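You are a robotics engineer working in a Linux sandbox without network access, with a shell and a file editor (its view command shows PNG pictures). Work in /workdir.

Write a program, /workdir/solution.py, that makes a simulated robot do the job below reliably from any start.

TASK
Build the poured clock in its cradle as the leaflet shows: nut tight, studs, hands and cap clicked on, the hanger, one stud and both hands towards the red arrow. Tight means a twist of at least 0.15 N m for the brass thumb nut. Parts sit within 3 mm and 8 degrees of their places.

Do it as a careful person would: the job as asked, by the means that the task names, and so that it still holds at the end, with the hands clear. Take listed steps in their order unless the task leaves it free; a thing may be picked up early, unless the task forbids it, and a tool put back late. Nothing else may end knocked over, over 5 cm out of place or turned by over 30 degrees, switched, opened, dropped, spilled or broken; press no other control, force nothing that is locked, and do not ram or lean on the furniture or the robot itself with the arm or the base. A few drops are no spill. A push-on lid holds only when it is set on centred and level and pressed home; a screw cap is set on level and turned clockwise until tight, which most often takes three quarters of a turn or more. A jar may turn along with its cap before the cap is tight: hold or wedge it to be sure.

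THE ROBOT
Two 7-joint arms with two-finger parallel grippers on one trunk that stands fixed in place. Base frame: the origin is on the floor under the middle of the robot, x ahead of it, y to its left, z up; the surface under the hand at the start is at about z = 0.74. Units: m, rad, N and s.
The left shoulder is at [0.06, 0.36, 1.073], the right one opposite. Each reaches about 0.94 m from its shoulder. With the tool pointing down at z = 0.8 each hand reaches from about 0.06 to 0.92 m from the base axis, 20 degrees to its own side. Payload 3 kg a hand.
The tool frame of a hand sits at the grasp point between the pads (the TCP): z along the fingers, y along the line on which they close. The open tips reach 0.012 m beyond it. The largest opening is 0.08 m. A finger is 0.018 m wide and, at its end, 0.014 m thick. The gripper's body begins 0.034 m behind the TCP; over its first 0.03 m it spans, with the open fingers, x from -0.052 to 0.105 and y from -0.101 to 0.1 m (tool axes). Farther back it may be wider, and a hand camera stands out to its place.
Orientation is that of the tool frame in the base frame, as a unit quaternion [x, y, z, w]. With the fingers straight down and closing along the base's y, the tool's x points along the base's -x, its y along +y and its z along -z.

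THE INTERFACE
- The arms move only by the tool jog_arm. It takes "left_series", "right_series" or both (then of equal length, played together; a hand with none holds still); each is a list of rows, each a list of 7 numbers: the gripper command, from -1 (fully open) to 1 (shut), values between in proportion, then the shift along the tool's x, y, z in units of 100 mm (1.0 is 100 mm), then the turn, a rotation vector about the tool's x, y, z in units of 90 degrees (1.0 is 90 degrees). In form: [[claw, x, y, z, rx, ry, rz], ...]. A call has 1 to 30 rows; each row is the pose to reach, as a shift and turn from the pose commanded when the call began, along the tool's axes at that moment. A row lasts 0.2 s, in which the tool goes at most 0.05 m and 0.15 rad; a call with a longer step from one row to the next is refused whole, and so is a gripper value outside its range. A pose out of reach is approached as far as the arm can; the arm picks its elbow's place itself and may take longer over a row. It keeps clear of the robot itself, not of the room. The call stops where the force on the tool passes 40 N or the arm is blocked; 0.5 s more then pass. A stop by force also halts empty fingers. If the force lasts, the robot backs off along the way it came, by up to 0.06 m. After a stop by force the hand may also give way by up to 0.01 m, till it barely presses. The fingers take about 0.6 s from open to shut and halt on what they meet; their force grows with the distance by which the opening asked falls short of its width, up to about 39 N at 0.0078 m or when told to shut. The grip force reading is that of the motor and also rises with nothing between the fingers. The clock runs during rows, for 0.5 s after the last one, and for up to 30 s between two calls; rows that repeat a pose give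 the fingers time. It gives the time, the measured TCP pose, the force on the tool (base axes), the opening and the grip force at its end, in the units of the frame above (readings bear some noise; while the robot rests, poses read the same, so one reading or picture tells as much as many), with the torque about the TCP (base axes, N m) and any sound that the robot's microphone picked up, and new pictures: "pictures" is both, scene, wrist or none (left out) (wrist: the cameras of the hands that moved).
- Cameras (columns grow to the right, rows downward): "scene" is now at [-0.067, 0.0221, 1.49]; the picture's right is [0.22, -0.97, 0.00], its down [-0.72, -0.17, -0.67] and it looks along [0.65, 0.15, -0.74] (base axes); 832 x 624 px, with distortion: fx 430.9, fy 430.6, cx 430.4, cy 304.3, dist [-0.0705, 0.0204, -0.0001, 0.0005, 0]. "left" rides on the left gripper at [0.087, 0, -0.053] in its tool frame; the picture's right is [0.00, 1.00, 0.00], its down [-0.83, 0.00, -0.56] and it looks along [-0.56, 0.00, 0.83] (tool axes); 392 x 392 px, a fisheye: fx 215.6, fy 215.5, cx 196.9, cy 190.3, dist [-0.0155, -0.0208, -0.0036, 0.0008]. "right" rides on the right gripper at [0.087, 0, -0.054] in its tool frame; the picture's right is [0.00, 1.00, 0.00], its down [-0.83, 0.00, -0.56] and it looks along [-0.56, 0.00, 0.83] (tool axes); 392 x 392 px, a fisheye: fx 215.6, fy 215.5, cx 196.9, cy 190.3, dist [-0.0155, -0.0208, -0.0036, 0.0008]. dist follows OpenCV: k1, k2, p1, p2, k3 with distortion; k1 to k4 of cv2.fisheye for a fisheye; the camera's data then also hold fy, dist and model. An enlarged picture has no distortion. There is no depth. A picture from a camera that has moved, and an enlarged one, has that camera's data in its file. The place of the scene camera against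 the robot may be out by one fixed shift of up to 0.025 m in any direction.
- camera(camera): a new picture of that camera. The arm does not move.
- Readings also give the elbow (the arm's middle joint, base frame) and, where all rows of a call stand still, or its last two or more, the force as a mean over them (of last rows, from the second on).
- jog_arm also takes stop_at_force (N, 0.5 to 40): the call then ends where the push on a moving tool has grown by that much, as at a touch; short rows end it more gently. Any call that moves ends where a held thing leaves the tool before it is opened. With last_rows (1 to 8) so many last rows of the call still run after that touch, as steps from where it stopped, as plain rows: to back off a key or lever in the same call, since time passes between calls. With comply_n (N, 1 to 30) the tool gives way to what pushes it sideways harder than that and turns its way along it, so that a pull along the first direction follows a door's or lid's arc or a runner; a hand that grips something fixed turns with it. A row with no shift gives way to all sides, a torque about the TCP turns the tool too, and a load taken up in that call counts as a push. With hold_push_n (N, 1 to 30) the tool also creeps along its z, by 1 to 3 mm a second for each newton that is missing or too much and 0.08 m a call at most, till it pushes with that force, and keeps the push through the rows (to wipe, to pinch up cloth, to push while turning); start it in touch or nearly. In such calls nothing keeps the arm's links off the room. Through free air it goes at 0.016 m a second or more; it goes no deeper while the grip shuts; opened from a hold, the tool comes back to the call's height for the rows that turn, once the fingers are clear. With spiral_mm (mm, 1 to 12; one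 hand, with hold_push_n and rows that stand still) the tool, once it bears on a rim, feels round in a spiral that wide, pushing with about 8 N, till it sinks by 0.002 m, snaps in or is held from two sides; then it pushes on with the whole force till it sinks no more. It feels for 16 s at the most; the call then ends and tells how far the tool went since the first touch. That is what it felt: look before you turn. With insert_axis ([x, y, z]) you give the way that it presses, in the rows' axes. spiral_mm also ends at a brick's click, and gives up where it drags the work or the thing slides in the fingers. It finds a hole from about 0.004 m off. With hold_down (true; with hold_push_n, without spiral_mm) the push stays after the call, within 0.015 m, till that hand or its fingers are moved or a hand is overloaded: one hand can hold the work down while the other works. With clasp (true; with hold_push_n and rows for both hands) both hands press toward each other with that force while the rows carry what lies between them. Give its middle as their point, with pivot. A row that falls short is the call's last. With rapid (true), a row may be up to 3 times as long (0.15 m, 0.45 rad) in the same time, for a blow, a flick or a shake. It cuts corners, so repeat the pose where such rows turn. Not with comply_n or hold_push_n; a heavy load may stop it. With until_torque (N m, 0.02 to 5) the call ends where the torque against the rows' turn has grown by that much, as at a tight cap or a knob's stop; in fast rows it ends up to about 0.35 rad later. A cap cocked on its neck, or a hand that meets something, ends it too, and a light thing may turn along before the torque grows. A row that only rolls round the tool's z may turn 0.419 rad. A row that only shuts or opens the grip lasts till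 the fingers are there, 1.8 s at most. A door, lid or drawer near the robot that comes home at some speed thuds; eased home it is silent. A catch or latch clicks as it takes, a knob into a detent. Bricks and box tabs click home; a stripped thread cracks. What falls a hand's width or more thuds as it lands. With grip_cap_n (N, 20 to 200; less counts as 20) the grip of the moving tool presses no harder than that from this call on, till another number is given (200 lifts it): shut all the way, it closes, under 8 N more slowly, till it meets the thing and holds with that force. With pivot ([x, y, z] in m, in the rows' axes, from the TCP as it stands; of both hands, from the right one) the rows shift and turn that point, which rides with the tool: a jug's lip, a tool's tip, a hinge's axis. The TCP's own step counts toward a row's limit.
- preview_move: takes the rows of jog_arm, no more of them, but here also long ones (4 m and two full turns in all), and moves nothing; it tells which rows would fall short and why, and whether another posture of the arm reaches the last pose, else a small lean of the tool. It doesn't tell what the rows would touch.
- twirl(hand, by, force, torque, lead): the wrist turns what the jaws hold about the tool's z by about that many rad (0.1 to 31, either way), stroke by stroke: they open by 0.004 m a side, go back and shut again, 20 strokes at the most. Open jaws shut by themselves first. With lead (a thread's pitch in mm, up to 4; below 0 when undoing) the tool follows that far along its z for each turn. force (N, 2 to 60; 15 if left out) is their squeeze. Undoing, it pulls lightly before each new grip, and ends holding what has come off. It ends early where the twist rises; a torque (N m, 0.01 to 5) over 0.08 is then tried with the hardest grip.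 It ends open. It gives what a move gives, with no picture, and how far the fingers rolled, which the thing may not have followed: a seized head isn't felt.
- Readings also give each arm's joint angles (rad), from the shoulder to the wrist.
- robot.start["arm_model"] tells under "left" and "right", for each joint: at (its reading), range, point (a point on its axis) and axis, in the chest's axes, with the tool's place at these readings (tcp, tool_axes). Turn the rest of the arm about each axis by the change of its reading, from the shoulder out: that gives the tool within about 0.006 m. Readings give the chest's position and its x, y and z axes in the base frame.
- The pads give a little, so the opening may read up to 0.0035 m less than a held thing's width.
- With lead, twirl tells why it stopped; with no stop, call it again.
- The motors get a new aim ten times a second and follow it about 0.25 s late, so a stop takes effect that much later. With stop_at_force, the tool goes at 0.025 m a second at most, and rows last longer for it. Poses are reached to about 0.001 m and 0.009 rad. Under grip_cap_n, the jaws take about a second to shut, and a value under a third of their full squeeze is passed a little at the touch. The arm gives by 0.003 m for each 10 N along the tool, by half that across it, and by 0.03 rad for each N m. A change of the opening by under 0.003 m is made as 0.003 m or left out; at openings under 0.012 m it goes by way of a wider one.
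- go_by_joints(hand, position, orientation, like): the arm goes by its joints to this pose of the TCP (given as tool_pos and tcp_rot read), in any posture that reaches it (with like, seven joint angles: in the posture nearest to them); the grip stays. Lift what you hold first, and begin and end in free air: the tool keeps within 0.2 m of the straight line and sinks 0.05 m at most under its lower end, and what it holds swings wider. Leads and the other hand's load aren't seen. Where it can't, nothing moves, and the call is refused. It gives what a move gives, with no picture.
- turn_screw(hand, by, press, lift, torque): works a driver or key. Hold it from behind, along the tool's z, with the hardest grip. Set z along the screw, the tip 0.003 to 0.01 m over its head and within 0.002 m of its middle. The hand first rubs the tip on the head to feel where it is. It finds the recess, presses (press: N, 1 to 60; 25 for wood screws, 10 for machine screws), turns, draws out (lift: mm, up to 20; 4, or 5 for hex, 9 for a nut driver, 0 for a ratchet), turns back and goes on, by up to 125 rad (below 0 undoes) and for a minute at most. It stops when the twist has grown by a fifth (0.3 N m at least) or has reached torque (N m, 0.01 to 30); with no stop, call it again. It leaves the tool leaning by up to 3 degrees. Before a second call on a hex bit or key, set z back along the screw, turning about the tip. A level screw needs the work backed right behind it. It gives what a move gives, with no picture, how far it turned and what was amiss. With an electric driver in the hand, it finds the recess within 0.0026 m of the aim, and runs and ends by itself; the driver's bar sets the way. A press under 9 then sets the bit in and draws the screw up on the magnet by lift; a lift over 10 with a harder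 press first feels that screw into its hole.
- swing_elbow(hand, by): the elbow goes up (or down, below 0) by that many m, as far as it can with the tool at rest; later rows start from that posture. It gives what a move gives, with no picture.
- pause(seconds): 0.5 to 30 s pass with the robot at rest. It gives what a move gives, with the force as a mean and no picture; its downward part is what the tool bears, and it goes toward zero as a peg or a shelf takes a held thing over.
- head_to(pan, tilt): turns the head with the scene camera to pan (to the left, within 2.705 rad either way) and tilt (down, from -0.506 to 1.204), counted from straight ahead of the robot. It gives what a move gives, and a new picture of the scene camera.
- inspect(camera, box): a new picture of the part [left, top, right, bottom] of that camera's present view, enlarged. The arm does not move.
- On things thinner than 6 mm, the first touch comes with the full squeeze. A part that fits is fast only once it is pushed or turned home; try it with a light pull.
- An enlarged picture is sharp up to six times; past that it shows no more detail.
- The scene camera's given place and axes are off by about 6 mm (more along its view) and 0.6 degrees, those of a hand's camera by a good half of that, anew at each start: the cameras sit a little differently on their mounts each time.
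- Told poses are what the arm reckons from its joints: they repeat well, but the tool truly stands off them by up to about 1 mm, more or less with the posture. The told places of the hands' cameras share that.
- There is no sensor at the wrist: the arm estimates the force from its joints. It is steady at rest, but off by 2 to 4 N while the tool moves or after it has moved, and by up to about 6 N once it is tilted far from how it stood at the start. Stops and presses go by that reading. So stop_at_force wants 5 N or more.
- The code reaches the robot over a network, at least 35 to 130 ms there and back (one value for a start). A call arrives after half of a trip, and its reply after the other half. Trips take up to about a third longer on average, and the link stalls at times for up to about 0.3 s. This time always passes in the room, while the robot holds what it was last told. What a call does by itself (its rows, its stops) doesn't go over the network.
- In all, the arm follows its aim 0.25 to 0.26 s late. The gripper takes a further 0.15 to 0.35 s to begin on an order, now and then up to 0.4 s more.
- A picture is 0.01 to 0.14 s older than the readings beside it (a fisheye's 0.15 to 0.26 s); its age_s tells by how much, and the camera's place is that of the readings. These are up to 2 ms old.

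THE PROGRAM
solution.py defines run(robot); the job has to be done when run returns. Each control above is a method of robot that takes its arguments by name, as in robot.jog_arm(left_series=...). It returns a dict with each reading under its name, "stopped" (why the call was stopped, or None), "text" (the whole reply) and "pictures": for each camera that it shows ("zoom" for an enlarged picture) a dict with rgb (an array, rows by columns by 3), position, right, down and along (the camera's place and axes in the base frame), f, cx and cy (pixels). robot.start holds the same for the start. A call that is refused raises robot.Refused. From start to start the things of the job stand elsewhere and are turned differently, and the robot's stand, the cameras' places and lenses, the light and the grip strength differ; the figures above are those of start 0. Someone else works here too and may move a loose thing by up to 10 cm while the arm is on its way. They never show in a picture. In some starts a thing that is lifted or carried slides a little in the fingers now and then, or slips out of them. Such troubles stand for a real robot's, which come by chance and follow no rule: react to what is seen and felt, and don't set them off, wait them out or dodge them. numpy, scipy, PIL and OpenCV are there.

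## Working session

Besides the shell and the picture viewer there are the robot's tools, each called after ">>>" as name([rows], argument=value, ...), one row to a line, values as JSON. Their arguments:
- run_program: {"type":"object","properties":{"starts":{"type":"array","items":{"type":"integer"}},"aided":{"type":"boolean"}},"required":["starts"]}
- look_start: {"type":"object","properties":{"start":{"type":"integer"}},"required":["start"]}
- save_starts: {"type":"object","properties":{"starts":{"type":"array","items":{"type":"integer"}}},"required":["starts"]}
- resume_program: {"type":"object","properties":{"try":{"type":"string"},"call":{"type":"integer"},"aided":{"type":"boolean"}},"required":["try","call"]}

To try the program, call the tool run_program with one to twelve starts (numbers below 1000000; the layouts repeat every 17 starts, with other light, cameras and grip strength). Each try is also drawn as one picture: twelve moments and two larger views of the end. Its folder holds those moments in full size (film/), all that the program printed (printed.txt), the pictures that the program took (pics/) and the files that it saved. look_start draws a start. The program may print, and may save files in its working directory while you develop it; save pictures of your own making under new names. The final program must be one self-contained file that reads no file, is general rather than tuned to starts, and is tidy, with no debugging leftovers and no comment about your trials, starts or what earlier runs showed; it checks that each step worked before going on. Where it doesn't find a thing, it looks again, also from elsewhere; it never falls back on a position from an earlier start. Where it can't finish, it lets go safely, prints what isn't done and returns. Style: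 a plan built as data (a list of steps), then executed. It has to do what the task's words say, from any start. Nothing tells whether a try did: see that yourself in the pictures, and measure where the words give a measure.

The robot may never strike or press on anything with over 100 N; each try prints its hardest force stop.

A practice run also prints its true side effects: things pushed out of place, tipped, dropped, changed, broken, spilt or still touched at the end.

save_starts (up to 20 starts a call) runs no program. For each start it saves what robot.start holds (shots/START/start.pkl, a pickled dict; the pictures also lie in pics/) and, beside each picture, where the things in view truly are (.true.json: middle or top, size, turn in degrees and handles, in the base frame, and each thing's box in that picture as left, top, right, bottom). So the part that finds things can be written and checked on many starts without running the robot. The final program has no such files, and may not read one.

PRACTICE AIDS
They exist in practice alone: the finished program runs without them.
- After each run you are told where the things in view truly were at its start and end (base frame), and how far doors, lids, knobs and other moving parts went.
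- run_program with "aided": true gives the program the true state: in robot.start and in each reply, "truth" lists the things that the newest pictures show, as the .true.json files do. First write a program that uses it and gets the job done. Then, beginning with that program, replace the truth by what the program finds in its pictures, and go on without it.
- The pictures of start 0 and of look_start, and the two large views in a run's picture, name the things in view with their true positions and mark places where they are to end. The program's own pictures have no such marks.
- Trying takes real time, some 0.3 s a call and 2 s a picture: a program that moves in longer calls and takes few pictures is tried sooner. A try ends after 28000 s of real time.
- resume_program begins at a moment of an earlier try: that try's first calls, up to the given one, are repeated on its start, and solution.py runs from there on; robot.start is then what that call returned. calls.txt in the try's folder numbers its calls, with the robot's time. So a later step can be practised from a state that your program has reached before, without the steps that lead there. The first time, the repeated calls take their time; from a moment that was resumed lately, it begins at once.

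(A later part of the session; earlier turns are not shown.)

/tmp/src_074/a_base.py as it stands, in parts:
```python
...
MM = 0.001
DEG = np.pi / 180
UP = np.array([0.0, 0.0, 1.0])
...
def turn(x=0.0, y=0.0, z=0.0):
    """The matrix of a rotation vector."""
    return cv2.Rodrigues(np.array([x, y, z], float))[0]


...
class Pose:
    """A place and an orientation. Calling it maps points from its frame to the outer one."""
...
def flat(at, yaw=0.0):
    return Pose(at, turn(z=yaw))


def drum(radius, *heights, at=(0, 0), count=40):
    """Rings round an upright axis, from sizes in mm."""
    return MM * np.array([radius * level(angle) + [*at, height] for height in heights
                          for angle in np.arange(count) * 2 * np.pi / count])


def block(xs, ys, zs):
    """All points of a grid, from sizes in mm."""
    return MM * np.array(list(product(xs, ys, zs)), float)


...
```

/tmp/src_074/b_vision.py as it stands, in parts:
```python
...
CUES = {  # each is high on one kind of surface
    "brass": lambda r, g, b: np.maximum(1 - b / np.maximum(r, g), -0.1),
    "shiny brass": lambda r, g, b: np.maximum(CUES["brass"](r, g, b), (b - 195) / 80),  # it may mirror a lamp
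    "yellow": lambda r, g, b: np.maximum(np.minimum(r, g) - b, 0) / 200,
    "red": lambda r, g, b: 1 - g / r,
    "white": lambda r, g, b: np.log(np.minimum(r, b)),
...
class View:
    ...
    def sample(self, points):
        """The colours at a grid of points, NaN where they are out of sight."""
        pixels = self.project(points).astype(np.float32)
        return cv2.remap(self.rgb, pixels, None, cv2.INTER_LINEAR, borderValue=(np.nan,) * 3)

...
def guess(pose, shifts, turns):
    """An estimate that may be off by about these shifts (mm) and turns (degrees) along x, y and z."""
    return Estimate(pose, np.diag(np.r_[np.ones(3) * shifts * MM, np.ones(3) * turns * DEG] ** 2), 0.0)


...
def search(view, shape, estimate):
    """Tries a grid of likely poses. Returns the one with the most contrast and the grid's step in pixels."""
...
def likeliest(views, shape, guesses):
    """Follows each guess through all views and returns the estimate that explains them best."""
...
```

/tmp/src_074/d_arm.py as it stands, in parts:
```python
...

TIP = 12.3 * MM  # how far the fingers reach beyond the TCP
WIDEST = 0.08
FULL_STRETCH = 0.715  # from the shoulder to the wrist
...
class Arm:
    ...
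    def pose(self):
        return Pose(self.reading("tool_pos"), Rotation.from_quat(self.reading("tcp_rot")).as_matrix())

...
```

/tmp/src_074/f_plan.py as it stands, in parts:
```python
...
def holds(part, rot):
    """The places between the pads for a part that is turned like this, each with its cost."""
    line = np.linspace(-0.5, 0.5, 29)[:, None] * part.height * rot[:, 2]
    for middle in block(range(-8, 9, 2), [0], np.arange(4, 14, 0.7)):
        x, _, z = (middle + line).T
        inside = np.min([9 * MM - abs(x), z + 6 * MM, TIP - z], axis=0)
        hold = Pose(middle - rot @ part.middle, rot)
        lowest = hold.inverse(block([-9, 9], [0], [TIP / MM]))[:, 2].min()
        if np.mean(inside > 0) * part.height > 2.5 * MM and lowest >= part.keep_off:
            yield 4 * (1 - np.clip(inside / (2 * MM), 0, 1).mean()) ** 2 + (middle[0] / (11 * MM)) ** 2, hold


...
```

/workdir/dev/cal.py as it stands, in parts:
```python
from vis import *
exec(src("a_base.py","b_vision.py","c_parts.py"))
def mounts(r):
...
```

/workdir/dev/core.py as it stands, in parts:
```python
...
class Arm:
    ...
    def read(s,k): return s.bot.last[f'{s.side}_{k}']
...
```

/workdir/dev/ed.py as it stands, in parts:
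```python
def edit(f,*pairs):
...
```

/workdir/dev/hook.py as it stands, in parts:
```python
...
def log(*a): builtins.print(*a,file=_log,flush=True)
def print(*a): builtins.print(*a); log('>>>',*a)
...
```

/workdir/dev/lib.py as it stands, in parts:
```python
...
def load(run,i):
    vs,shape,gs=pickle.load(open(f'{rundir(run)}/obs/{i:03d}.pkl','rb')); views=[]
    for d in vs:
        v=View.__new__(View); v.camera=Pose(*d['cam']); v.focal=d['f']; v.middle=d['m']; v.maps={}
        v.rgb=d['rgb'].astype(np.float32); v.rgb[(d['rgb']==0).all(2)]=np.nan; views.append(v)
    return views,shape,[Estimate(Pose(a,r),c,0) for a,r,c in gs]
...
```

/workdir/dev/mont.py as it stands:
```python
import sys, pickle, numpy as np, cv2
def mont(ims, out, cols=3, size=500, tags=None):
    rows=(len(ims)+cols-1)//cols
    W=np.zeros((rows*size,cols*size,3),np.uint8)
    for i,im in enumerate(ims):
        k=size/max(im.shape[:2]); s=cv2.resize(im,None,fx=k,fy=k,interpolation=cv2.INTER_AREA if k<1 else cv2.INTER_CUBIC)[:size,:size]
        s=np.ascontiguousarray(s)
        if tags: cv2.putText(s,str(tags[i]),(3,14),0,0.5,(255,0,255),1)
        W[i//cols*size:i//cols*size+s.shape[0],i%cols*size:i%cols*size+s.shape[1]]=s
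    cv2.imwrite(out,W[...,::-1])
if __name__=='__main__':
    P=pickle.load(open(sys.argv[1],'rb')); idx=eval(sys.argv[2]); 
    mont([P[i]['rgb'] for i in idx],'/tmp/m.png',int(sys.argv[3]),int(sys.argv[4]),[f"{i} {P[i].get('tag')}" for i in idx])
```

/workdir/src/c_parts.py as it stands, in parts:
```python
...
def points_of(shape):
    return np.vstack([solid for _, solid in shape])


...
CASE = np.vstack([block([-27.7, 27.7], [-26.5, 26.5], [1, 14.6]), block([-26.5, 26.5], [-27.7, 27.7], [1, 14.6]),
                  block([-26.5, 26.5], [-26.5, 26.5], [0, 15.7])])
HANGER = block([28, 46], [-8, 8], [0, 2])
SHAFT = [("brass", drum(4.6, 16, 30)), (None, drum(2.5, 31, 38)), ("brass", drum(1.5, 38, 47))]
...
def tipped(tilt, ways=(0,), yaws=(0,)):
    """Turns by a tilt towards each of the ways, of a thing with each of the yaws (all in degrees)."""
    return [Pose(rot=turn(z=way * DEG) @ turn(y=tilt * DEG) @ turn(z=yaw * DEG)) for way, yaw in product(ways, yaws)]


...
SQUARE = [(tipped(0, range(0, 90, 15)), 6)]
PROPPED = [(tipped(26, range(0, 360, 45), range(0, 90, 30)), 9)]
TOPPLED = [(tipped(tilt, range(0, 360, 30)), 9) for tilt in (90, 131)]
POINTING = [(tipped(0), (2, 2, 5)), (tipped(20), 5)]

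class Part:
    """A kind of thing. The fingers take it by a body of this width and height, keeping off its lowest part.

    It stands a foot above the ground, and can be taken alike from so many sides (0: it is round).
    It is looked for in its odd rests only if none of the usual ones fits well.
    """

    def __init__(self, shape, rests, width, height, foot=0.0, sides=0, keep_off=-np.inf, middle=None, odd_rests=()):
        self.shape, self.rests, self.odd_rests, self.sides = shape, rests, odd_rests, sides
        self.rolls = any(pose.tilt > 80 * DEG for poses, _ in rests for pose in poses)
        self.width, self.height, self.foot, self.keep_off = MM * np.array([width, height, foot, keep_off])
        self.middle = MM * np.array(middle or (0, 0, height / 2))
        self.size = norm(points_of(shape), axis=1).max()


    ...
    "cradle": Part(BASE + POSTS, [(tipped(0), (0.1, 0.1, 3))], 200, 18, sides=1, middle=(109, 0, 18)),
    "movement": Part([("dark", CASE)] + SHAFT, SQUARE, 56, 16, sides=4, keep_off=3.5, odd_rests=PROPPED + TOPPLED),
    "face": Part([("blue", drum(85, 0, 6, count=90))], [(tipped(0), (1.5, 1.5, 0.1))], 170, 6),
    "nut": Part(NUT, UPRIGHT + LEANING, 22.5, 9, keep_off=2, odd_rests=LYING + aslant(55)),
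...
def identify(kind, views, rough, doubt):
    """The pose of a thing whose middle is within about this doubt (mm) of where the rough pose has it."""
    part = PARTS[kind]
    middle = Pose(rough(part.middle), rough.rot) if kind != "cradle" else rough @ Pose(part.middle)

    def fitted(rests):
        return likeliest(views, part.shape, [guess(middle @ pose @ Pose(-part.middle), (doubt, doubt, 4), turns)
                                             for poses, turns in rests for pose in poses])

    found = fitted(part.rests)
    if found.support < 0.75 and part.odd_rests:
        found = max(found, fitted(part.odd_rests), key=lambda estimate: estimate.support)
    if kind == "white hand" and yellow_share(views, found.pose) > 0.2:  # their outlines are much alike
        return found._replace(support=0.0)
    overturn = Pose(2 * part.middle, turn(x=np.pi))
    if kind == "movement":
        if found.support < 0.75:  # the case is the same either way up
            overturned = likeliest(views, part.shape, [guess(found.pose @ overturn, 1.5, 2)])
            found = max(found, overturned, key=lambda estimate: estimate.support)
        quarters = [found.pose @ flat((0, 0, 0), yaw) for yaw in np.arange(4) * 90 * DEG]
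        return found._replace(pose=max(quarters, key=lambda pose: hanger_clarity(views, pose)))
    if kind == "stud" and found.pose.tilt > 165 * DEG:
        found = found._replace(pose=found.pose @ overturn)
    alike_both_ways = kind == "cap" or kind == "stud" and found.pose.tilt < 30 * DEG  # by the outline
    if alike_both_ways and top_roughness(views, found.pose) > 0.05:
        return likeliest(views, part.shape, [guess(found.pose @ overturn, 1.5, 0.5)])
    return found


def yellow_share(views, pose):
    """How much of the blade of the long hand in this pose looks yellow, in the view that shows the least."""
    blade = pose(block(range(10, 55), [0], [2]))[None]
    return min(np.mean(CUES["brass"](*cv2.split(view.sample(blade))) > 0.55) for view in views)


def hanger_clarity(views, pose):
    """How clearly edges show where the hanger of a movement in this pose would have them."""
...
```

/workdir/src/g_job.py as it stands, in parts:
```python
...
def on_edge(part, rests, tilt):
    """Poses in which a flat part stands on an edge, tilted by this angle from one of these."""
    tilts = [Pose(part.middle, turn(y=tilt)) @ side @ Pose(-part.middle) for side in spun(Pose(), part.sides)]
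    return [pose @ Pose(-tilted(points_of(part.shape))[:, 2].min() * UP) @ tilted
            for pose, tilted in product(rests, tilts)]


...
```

View /tmp/m.png

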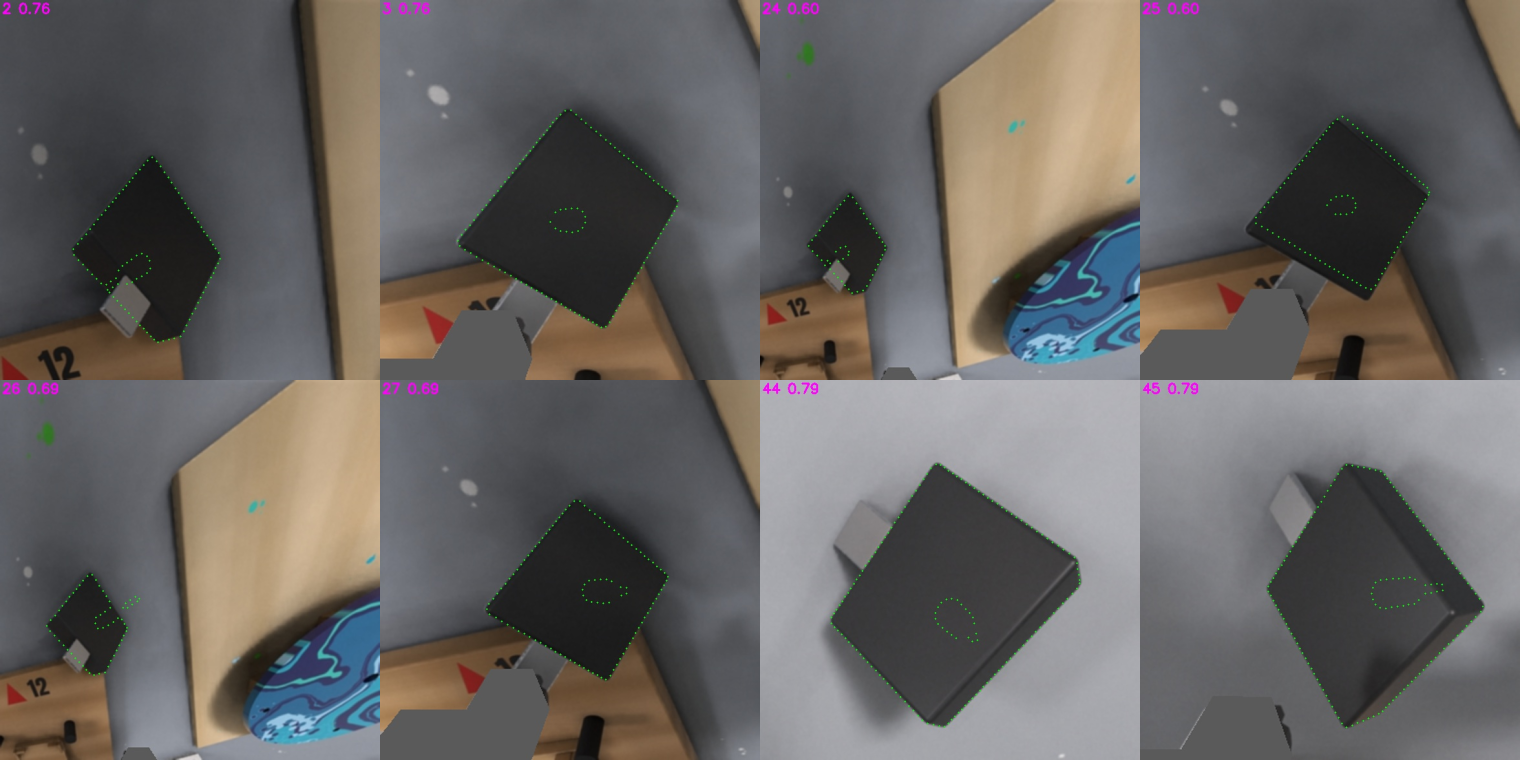

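```bash
cd /workdir; cat > dev/t52.py <<'E'
from lib import *
import re
out=[]
for d in sorted(glob.glob('/workdir/runs/0[5-9]*')):
    try: s=open(d+'/log.txt').read()
    except: continue
    m=re.search(r'=== step 1 .*?(?==== )',s,re.S)
    if not m: continue
    for l in m.group(0).split('\n'):
        g=re.search(r'obs(\d+) (?:fitted<)?identify\S* s(0\.\d+) \[(.*?)\] yaw (\S+) tilt (\S+).*movement\[.*?\]y\S+?t(\d+)',l)
        if not g or float(g.group(2))<0.58 or not os.path.exists(f'{d}/obs/{int(g.group(1)):03d}.pkl'): continue
        views,shape,gs=load(d[14:],int(g.group(1)))
        if len(shape)!=4: continue
        at=np.array(g.group(3).split(),float)*MM
        if float(g.group(5))<3: pose=flat(at,float(g.group(4))*DEG)
        else: pose=likeliest(views,shape,gs).pose
        if pose.tilt>90*DEG: pose=pose@Pose(np.array([0,0,.016]),turn(x=np.pi))
        pts=pose(np.vstack([drum(2.5,z,count=6) for z in range(19,29,2)]))[None]
        v=[CUES['brass'](*cv2.split(w.sample(pts))) for w in views]
        out.append((int(g.group(6))>90,[round(float(np.mean(x>0.3)),2) for x in v],[round(float(np.nanmedian(x)),2) for x in v],d[14:],g.group(1),round(pose.tilt/DEG),g.group(2)))
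up=sorted([o for o in out if not o[0]],key=lambda o:max(o[1])); print(len(up))
for o in up[:8]: print(o)
print(sorted(min(o[1]) for o in up)[:15])
for o in out:
    if o[0]: print(o)
E
cd dev; time python3 t52.py
```

```text
365
(False, [0.67, 0.63], [0.57, 0.68], '059_start231', '16', 0, '0.71')
(False, [0.67, 0.63], [0.59, 0.67], '069_start276', '22', 0, '0.75')
(False, [0.63, 0.67], [0.58, 0.68], '069_start276', '24', 0, '0.79')
(False, [0.67, 0.67], [0.61, 0.45], '074_start298', '12', 0, '0.72')
(False, [0.67, 0.7], [0.57, 0.68], '051_start145', '12', 0, '0.70')
(False, [0.7, 0.7], [0.57, 0.68], '051_start145', '14', 0, '0.71')
(False, [0.67, 0.7], [0.65, 0.77], '051_start148', '16', 0, '0.87')
(False, [0.7, 0.67], [0.7, 0.7], '056_start222', '16', 0, '0.80')
[0.53, 0.53, 0.53, 0.53, 0.57, 0.57, 0.57, 0.57, 0.57, 0.57, 0.57, 0.6, 0.6, 0.6, 0.6]
(True, [0.0, 0.0], [-0.02, -0.0], '054_start168', '14', 49, '0.72')
(True, [0.0, 0.0], [-0.02, 0.0], '054_start168', '20', 47, '0.75')
(True, [0.0, 0.0], [0.01, -0.0], '054_start168', '26', 43, '0.70')
(True, [0.0, 0.0], [0.02, 0.05], '076_start400', '14', 49, '0.62')
(True, [0.0, 0.0], [-0.03, 0.0], '076_start400', '38', 44, '0.72')
(True, [0.0, 0.0], [0.01, 0.12], '076_start400', '51', 44, '0.71')
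(True, [0.0, 0.0], [0.07, 0.02], '077_start400', '2', 49, '0.76')
(True, [0.0, 0.0], [0.03, 0.05], '077_start400', '8', 49, '0.69')
(True, [0.0, 0.0], [0.03, 0.05], '077_start400', '10', 49, '0.61')
(True, [0.0, 0.0], [0.03, -0.02], '077_start400', '16', 49, '0.67')
(True, [0.0, 0.0], [0.03, -0.02], '077_start400', '18', 49, '0.62')
(True, [0.0, 0.0], [0.05, 0.02], '077_start400', '24', 49, '0.60')
(True, [0.0, 0.0], [0.06, 0.01], '077_start400', '26', 48, '0.69')
(True, [0.0, 0.0], [-0.0, -0.01], '077_start400', '44', 44, '0.79')
real	0m44.:00s
user	0m43.313s
sys	0m2.570s
```

```bash
cd /workdir/dev; python3 - <<'E'
from ed import edit
edit('c_parts.py',
('''TOPPLED = [(tipped(tilt, range(0, 360, 30)), 9) for tilt in (90, 131)]
''','''TOPPLED = [([pose + 16 * MM * UP for pose in tipped(tilt, range(0, 360, 30))], 9) for tilt in (48, 90)]
'''),
('''    if kind == "white hand" and yellow_share(views, found.pose) > 0.2:  # their outlines are much alike
        return found._replace(support=0.0)
''','''    if kind == "white hand" and min(golden(views, found.pose(block(range(10, 55), [0], [2])), 0.55)) > 0.2:
        return found._replace(support=0.0)  # the yellow one, whose outline is much the same
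'''),
('''        if found.support < 0.75:  # the case is the same either way up
            overturned = likeliest(views, part.shape, [guess(found.pose @ overturn, 1.5, 2)])
            found = max(found, overturned, key=lambda estimate: estimate.support)
        quarters = [found.pose @ flat((0, 0, 0), yaw) for yaw in np.arange(4) * 90 * DEG]
        return found._replace(pose=max(quarters, key=lambda pose: hanger_clarity(views, pose)))
''','''        shaft_up, shaft_down = sorted([found.pose, found.pose @ overturn], key=lambda pose: pose.tilt)
        pose = shaft_up if max(golden(views, shaft_up(drum(2.5, 19, 23, 27, count=6)), 0.3)) > 0.2 else shaft_down
        quarters = [pose @ flat((0, 0, 0), yaw) for yaw in np.arange(4) * 90 * DEG]
        return found._replace(pose=max(quarters, key=lambda pose: hanger_clarity(views, pose)))
'''),
('''def yellow_share(views, pose):
    """How much of the blade of the long hand in this pose looks yellow, in the view that shows the least."""
    blade = pose(block(range(10, 55), [0], [2]))[None]
    return min(np.mean(CUES["brass"](*cv2.split(view.sample(blade))) > 0.55) for view in views)
''','''def golden(views, points, least):
    """For each view, the share of these points that look at least this much like brass or yellow."""
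    return [np.mean(CUES["brass"](*cv2.split(view.sample(points[None]))) > least) for view in views]
'''),
('''    It is looked for in its odd rests only if none of the usual ones fits well.
    """

    def __init__(self, shape, rests, width, height, foot=0.0, sides=0, keep_off=-np.inf, middle=None, odd_rests=()):
        self.shape, self.rests, self.odd_rests, self.sides = shape, rests, odd_rests, sides
''','''    It is looked for in its odd rests only if none of the usual ones fits well. Juts are solids beyond its shape.
    """

    def __init__(self, shape, rests, width, height, foot=0, sides=0, keep_off=-np.inf, middle=0, odd_rests=(), juts=()):
        self.shape, self.rests, self.odd_rests, self.sides = shape, rests, odd_rests, sides
        self.bulk = np.vstack([points_of(shape), *juts])
'''),
('''    "movement": Part([("dark", CASE)] + SHAFT, SQUARE, 56, 16, sides=4, keep_off=3.5, odd_rests=PROPPED + TOPPLED),
''','''    "movement": Part([("dark", CASE)] + SHAFT, SQUARE, 56, 16, sides=4, keep_off=3.5, odd_rests=PROPPED + TOPPLED,
                     juts=[HANGER]),
'''))
edit('f_plan.py',
('''        if np.mean(inside > 0) * part.height > 2.5 * MM and lowest >= part.keep_off:
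''','''        clears_palm = hold(part.bulk)[:, 2].min() > PALM + MM
        if np.mean(inside > 0) * part.height > 2.5 * MM and lowest >= part.keep_off and clears_palm:
'''))
edit('d_arm.py',
('''TIP = 12.3 * MM  # how far the fingers reach beyond the TCP
''','''TIP, PALM = 12.3 * MM, -34 * MM  # where the fingers end and begin, along the tool
'''))
edit('g_job.py',
('''Pose(-tilted(points_of(part.shape))[:, 2].min() * UP)''','''Pose(-tilted(part.bulk)[:, 2].min() * UP)'''))
E
cd ..; awk 'length>120' src/*.py; grep -n "points_of(part.shape)\|points_of(PARTS\[kind\].shape)" src/*.py; dev/mk 1 10 076_start400 1
```

```text
src/g_job.py:215:        views = self.examine(rough(points_of(PARTS[kind].shape)), 2.2 * doubt + 4, arm)
src/g_job.py:389:        upright = spun(Pose(spot - points_of(part.shape)[:, 2].min() * UP))
src/g_job.py:413:        points = points_of(part.shape)
src/g_job.py:450:        body = start(drum(2.5, 38, 47) if kind == "movement" else points_of(PARTS[kind].shape))
=== step 1 at call 17 real 31s: movement into the nest, hanger to the arrow
```

>>> resume_program(try="076_start400", call=41, aided=true)

```text
start 400: the program ran to its end; ended at 394 s after 126 calls; force stops 0; side effects: none; picture: runs/078_start400/film.png
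truly, at the start (base frame, m): clock cradle middle [0.697, -0.055, 0.763], turned 77.0 degrees; black clock movement middle [0.531, 0.182, 0.773], turned 7.0 degrees; poured clock face middle [0.728, 0.261, 0.782], turned -89.0 degrees; brass thumb nut middle [0.527, -0.252, 0.753], turned -3.0 degrees; brass hour stud middle [0.692, -0.357, 0.756], turned -123.0 degrees; brass hour stud middle [0.683, -0.323, 0.756], turned 32.0 degrees; short yellow hand middle [0.627, -0.297, 0.759], turned -93.0 degrees; long white hand middle [0.633, -0.357, 0.759], turned -93.0 degrees; clock hand board middle [0.661, -0.364, 0.749], turned -93.0 degrees; clock face board middle [0.678, 0.261, 0.759], turned -89.0 degrees
truly, at the end (base frame, m): clock cradle middle [0.697, -0.055, 0.763], turned 77.0 degrees; black clock movement middle [0.703, -0.056, 0.794], turned 76.0 degrees; poured clock face middle [0.728, 0.261, 0.782], turned -89.0 degrees; brass thumb nut middle [0.527, -0.252, 0.753], turned -3.0 degrees; brass hour stud middle [0.754, -0.221, 0.746], turned -38.0 degrees; brass hour stud middle [0.683, -0.323, 0.756], turned 32.0 degrees; short yellow hand middle [0.627, -0.297, 0.759], turned -93.0 degrees; long white hand middle [0.633, -0.357, 0.759], turned -93.0 degrees; clock hand board middle [0.661, -0.364, 0.749], turned -93.0 degrees
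movement into the nest, hanger to the arrow: the movement has slipped out of the fingers
The clock is built.
```

```bash
cd /workdir; W=190 dev/lg 078_start400 1 1 | head -60;  dev/mk 10 10 076_start406 2
```

```text
=== step 1 at call 17 real 1s: movement into the nest, hanger to the arrow
 survey cra:[713 -58] mov:[586 72] fac:[728 270] nut:[528 -259] stu:[749 -226],[681 -330],[689 -365],[737 -377] yel:[603 -303] whi:[604 -365] cap:[745 -345]
 obs0 fitted<identify s0.36 [582,68.2 732.1] y15.7 t11.4 d[-3.8 -4,-7.9] || movement[586, 52, 763]y106t131 cradle[697, -55, 763]y167t0
 obs2 fitted<identify s0.71 [582.7 63.4 761.3] y106.1 t48.6 d[0.3 -8.7 20.5] || movement[586, 52, 763]y106t131 cradle[697, -55, 763]y167t0
 route 0.0s none
 route 2.1s none
 route 1.7s none
 route 1.0s right cost 6.45 mid [-4,0,11] pick [582.7 63.3 776.9] hd 106 ln -11 rl 0 place [468.3 0,775,] hd 0 ln 65 rl 0
 obs4 spot<sight s0.75 [580.3 74,772.2] y-73.9 t131.0 d[0.8 -1,0.4] || movement[586, 52, 763]y106t131 cradle[697, -55, 763]y167t0
 obs5 spot<sight s0.61 [579.7 73.8 771.9] y-73.9 t131.0 d[0.5 0.1 0.3] || movement[586, 52, 763]y106t131 cradle[697, -55, 763]y167t0
34 137s lower<close_on r [582.9 62,784.7] hd 106 ln -11 rl 0 F[-1,0,-2] w65.9 
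35 139s lower<close_on r [583,62.2 776.3] hd 106 ln -11 rl 0 F[-1,0,-2] w65.9 
 obs6 see_load<put_down s0.72 [-10.9 0.1 6.8] y0.1 t60.3 d[0,0.1 0,]
41 151s lower<put_down r [468,0.1 783.1] hd 0 ln 65 rl 0 F[0,1,0] w55.9 
42 153s lower<put_down r [468.2 0.4 776.2] hd 0 ln 65 rl 0 F[0,1,4] w55.9 
 survey cra:[714 -57] mov:[454 2] fac:[730 269] nut:[529 -258] stu:[748 -226],[688 -364],[735 -376],[680 -329] yel:[603 -302] whi:[603 -364] cap:[743 -344]
 obs7 fitted<identify s0.86 [455.2 1.5 740.1] y1.1 t0.4 d[1.5 0.5 0.1] || movement[464, 1, 764]y1t0 cradle[697, -55, 763]y167t0
 route 0.4s right cost 1.33 mid [0,0,8.2] pick [455.2 1.6 756.4] hd -179 ln 0 rl 0 place [712.9 -57.7 786.2] hd -14 ln 0 rl 0
 obs9 spot<sight s0.84 [455.2 1.1 740.6] y1.0 t0.3 d[0,0.5 0.5] || movement[464, 1, 764]y1t0 cradle[697, -55, 763]y167t0
 obs10 spot<sight s0.84 [455.3 0.9 740.6] y0.9 t0.2 d[0.2 0.2 0,] || movement[464, 1, 764]y1t0 cradle[697, -55, 763]y167t0
63 204s lower<close_on r [455.1 0.8 764.5] hd -179 ln 0 rl 0 F[-1,1,0] w65.9 
64 206s lower<close_on r [454.9 1.2 756.1] hd -179 ln 0 rl 0 F[0,1,-1] w65.9 
 !! stopped in row 7 (right hand): the held thing left the tool; the commanded pose is now the measured one
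>>> movement into the nest, hanger to the arrow: the movement has slipped out of the fingers
 survey cra:[714 -57] mov:[412 -12] fac:[727 269] nut:[529 -259] stu:[749 -225],[689 -363],[681 -329],[736 -376] yel:[604 -302] whi:[605 -364] cap:[745 -344]
 obs11 fitted<identify s0.18 [716.3 -61.7 771,] y-100.1 t13.8 d[3.4 -3.9 1,] || cradle[697, -55, 763]y167t0 stud[754, -221, 746]y52t90
 obs13 fitted<identify s0.28 [717,-64.2 782.5] y-103.4 t0.6 d[0.6 -5.6 11.7] || cradle[697, -55, 763]y167t0 stud[754, -221, 746]y52t90
 survey cra:[714 -57] mov:[412 -12] fac:[727 269] nut:[529 -259] stu:[749 -225],[689 -363],[681 -329],[736 -376] yel:[604 -302] whi:[605 -364] cap:[745 -344]
 obs15 fitted<identify s0.26 [410.1 -17.7 737.1] y63.5 t0.7 d[-1.6 -5.7 -2.9] || movement[406, -31, 763]y65t131 nut[527, -252, 753]y87t0
 obs17 fitted<identify s0.64 [410.8 -20.4 761.8] y65.3 t48.3 d[2.7 -8.4 21,] || movement[406, -31, 763]y65t131 nut[527, -252, 753]y87t0
 route 0.0s none
 route 2.3s none
 route 1.6s left cost 5.76 mid [6,0,10.3] pick [408.3 -25.8 767.7] hd -115 ln 57 rl -1 place [459.5 2,773.5] hd -75 ln -40 rl 0
 obs19 spot<sight s0.69 [416,-9.6 772.1] y-114.9 t131.6 d[0,0.1 0.3] || movement[406, -31, 763]y65t131 nut[527, -252, 753]y87t0
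96 293s lower<close_on l [407.8 -25.7 775.5] hd -116 ln 57 rl -1 F[0,2,-1] w65.9 
97 295s lower<close_on l [408.4 -25.9 768,] hd -116 ln 57 rl -1 F[1,2,0] w65.9 
 obs20 see_load<put_down s0.59 [13.3 0.2 12.8] y0.1 t105.1 d[0,0.2 0.1]
 obs21 see_load<put_down s0.59 [12.9 0.2 13.1] y0.4 t105.1 d[0.5 0.2 0.3]
102 304s lower<put_down l [459.6 2.3 781.4] hd -75 ln -40 rl 0 F[-1,0,-1] w55.9 
103 306s lower<put_down l [459.5 2.2 773.9] hd -75 ln -40 rl 0 F[0,-1,0] w55.9 
 survey cra:[714 -58] mov:[461 -7] fac:[726 264] nut:[532 -256] stu:[747 -222],[736 -371],[681 -325],[690 -359] yel:[605 -298] whi:[606 -360] cap:[744 -340]
 obs22 fitted<identify s0.95 [461.8 -5.9 740.4] y14.3 t1.0 d[1.1 1.1 0.4] || movement[460, 3, 764]y104t0 cradle[697, -55, 763]y167t0
 route 0.4s right cost 0.80 mid [0,0,8.2] pick [461.9 -6.1 756.8] hd 14 ln 0 rl 1 place [712.9 -57.7 786.2] hd 76 ln 0 rl 0
 obs24 spot<sight s0.81 [462.1 -5.7 740.8] y104.2 t0.6 d[0.3 0.1 0.4] || movement[460, 3, 764]y104t0 cradle[697, -55, 763]y167t0
 obs25 spot<sight s0.89 [462.1 -5.7 740.6] y104.2 t0.4 d[0.1 0.1 0.3] || movement[460, 3, 764]y104t0 cradle[697, -55, 763]y167t0
123 351s lower<close_on r [462.9 -5.5 764.7] hd 14 ln 0 rl 1 F[1,-1,-2] w65.9 
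124 353s lower<close_on r [462.2 -5.8 756.9] hd 14 ln 0 rl 1 F[1,-1,-2] w65.9 
 obs26 see_load<spot s0.88 [0,0.2 16.7] y90.0 t179.4 d[0,0.2 0.6]
 obs27 spot<sight s0.90 [711.9 -58,770.2] y166.6 t0.0 d[-1,0.2 0.2] || cradle[697, -55, 763]y167t0 movement[713, -49, 820]y87t1
 obs28 see_load<spot s0.88 [0,0.2 16.9] y89.9 t179.8 d[0,0.1 0.1]
 obs29 spot<sight s0.89 [711.9 -58.3 770,] y166.5 t0.0 d[0,0.4 0.1] || cradle[697, -55, 763]y167t0 movement[704, -55, 808]y166t1
131 366s insert<seat_part r [711.9 -57.9 798.3] hd 76 ln 0 rl 0 F[0,0,-4] w55.4 
132 368s lower<insert r [712.3 -58.4 787,] hd 76 ln 0 rl 0 F[0,2,0] w55.4 
 obs30 fitted<identify s0.74 [711.9 -57.7 770.4] y-103.7 t1.1 d[0,0.6 0.5] || cradle[697, -55, 763]y167t0 movement[703, -56, 794]y166t0
 obs32 fitted<identify s0.75 [711.9 -57.8 770.5] y-103.5 t1.3 d[-3.4 1.4 0.3] || cradle[697, -55, 763]y167t0 movement[703, -56, 794]y166t0
>>> The clock is built.
=== end at call 143 real 265s
=== step 2 at call 99 real 194s: face over the shaft
```

>>> resume_program(try="076_start406", call=99, aided=true)

```text
start 406: the program ran to its end; ended at 1305 s after 512 calls; force stops 0; side effects: none; picture: runs/079_start406/film.png
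truly, at the start (base frame, m): clock cradle middle [0.741, -0.081, 0.763], turned 160.0 degrees; black clock movement middle [0.621, 0.129, 0.773], turned -173.0 degrees; poured clock face middle [0.766, 0.261, 0.782], turned -82.0 degrees; brass thumb nut middle [0.684, -0.314, 0.753], turned -167.0 degrees; brass hour stud middle [0.813, -0.485, 0.747], turned -30.0 degrees; brass hour stud middle [0.759, -0.397, 0.756], turned -141.0 degrees; brass hour stud middle [0.794, -0.426, 0.756], turned -117.0 degrees; short yellow hand middle [0.74, -0.285, 0.759], turned -90.0 degrees; long white hand middle [0.749, -0.345, 0.759], turned -90.0 degrees; clock face board middle [0.716, 0.254, 0.759], turned -82.0 degrees; clock hand board middle [0.778, -0.35, 0.749], turned -90.0 degrees
truly, at the end (base frame, m): clock cradle middle [0.76, -0.077, 0.763], turned 161.0 degrees; black clock movement middle [0.763, -0.07, 0.794], turned 161.0 degrees; poured clock face middle [0.765, -0.062, 0.789], turned -109.0 degrees; brass thumb nut middle [0.766, -0.062, 0.796], turned -161.0 degrees; brass hour stud middle [0.742, -0.129, 0.794], turned -155.0 degrees; brass hour stud middle [0.698, -0.039, 0.794], turned 62.0 degrees; brass hour stud middle [0.832, -0.085, 0.794], turned -118.0 degrees; brass hour stud middle [0.788, 0.005, 0.794], turned -63.0 degrees; short yellow hand middle [0.76, -0.079, 0.805], turned 161.0 degrees; long white hand middle [0.757, -0.087, 0.811], turned 160.0 degrees; red centre cap middle [0.766, -0.062, 0.818], turned 3.0 degrees
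cap clicked on: the cap has slipped out of the fingers
The clock is built.
```

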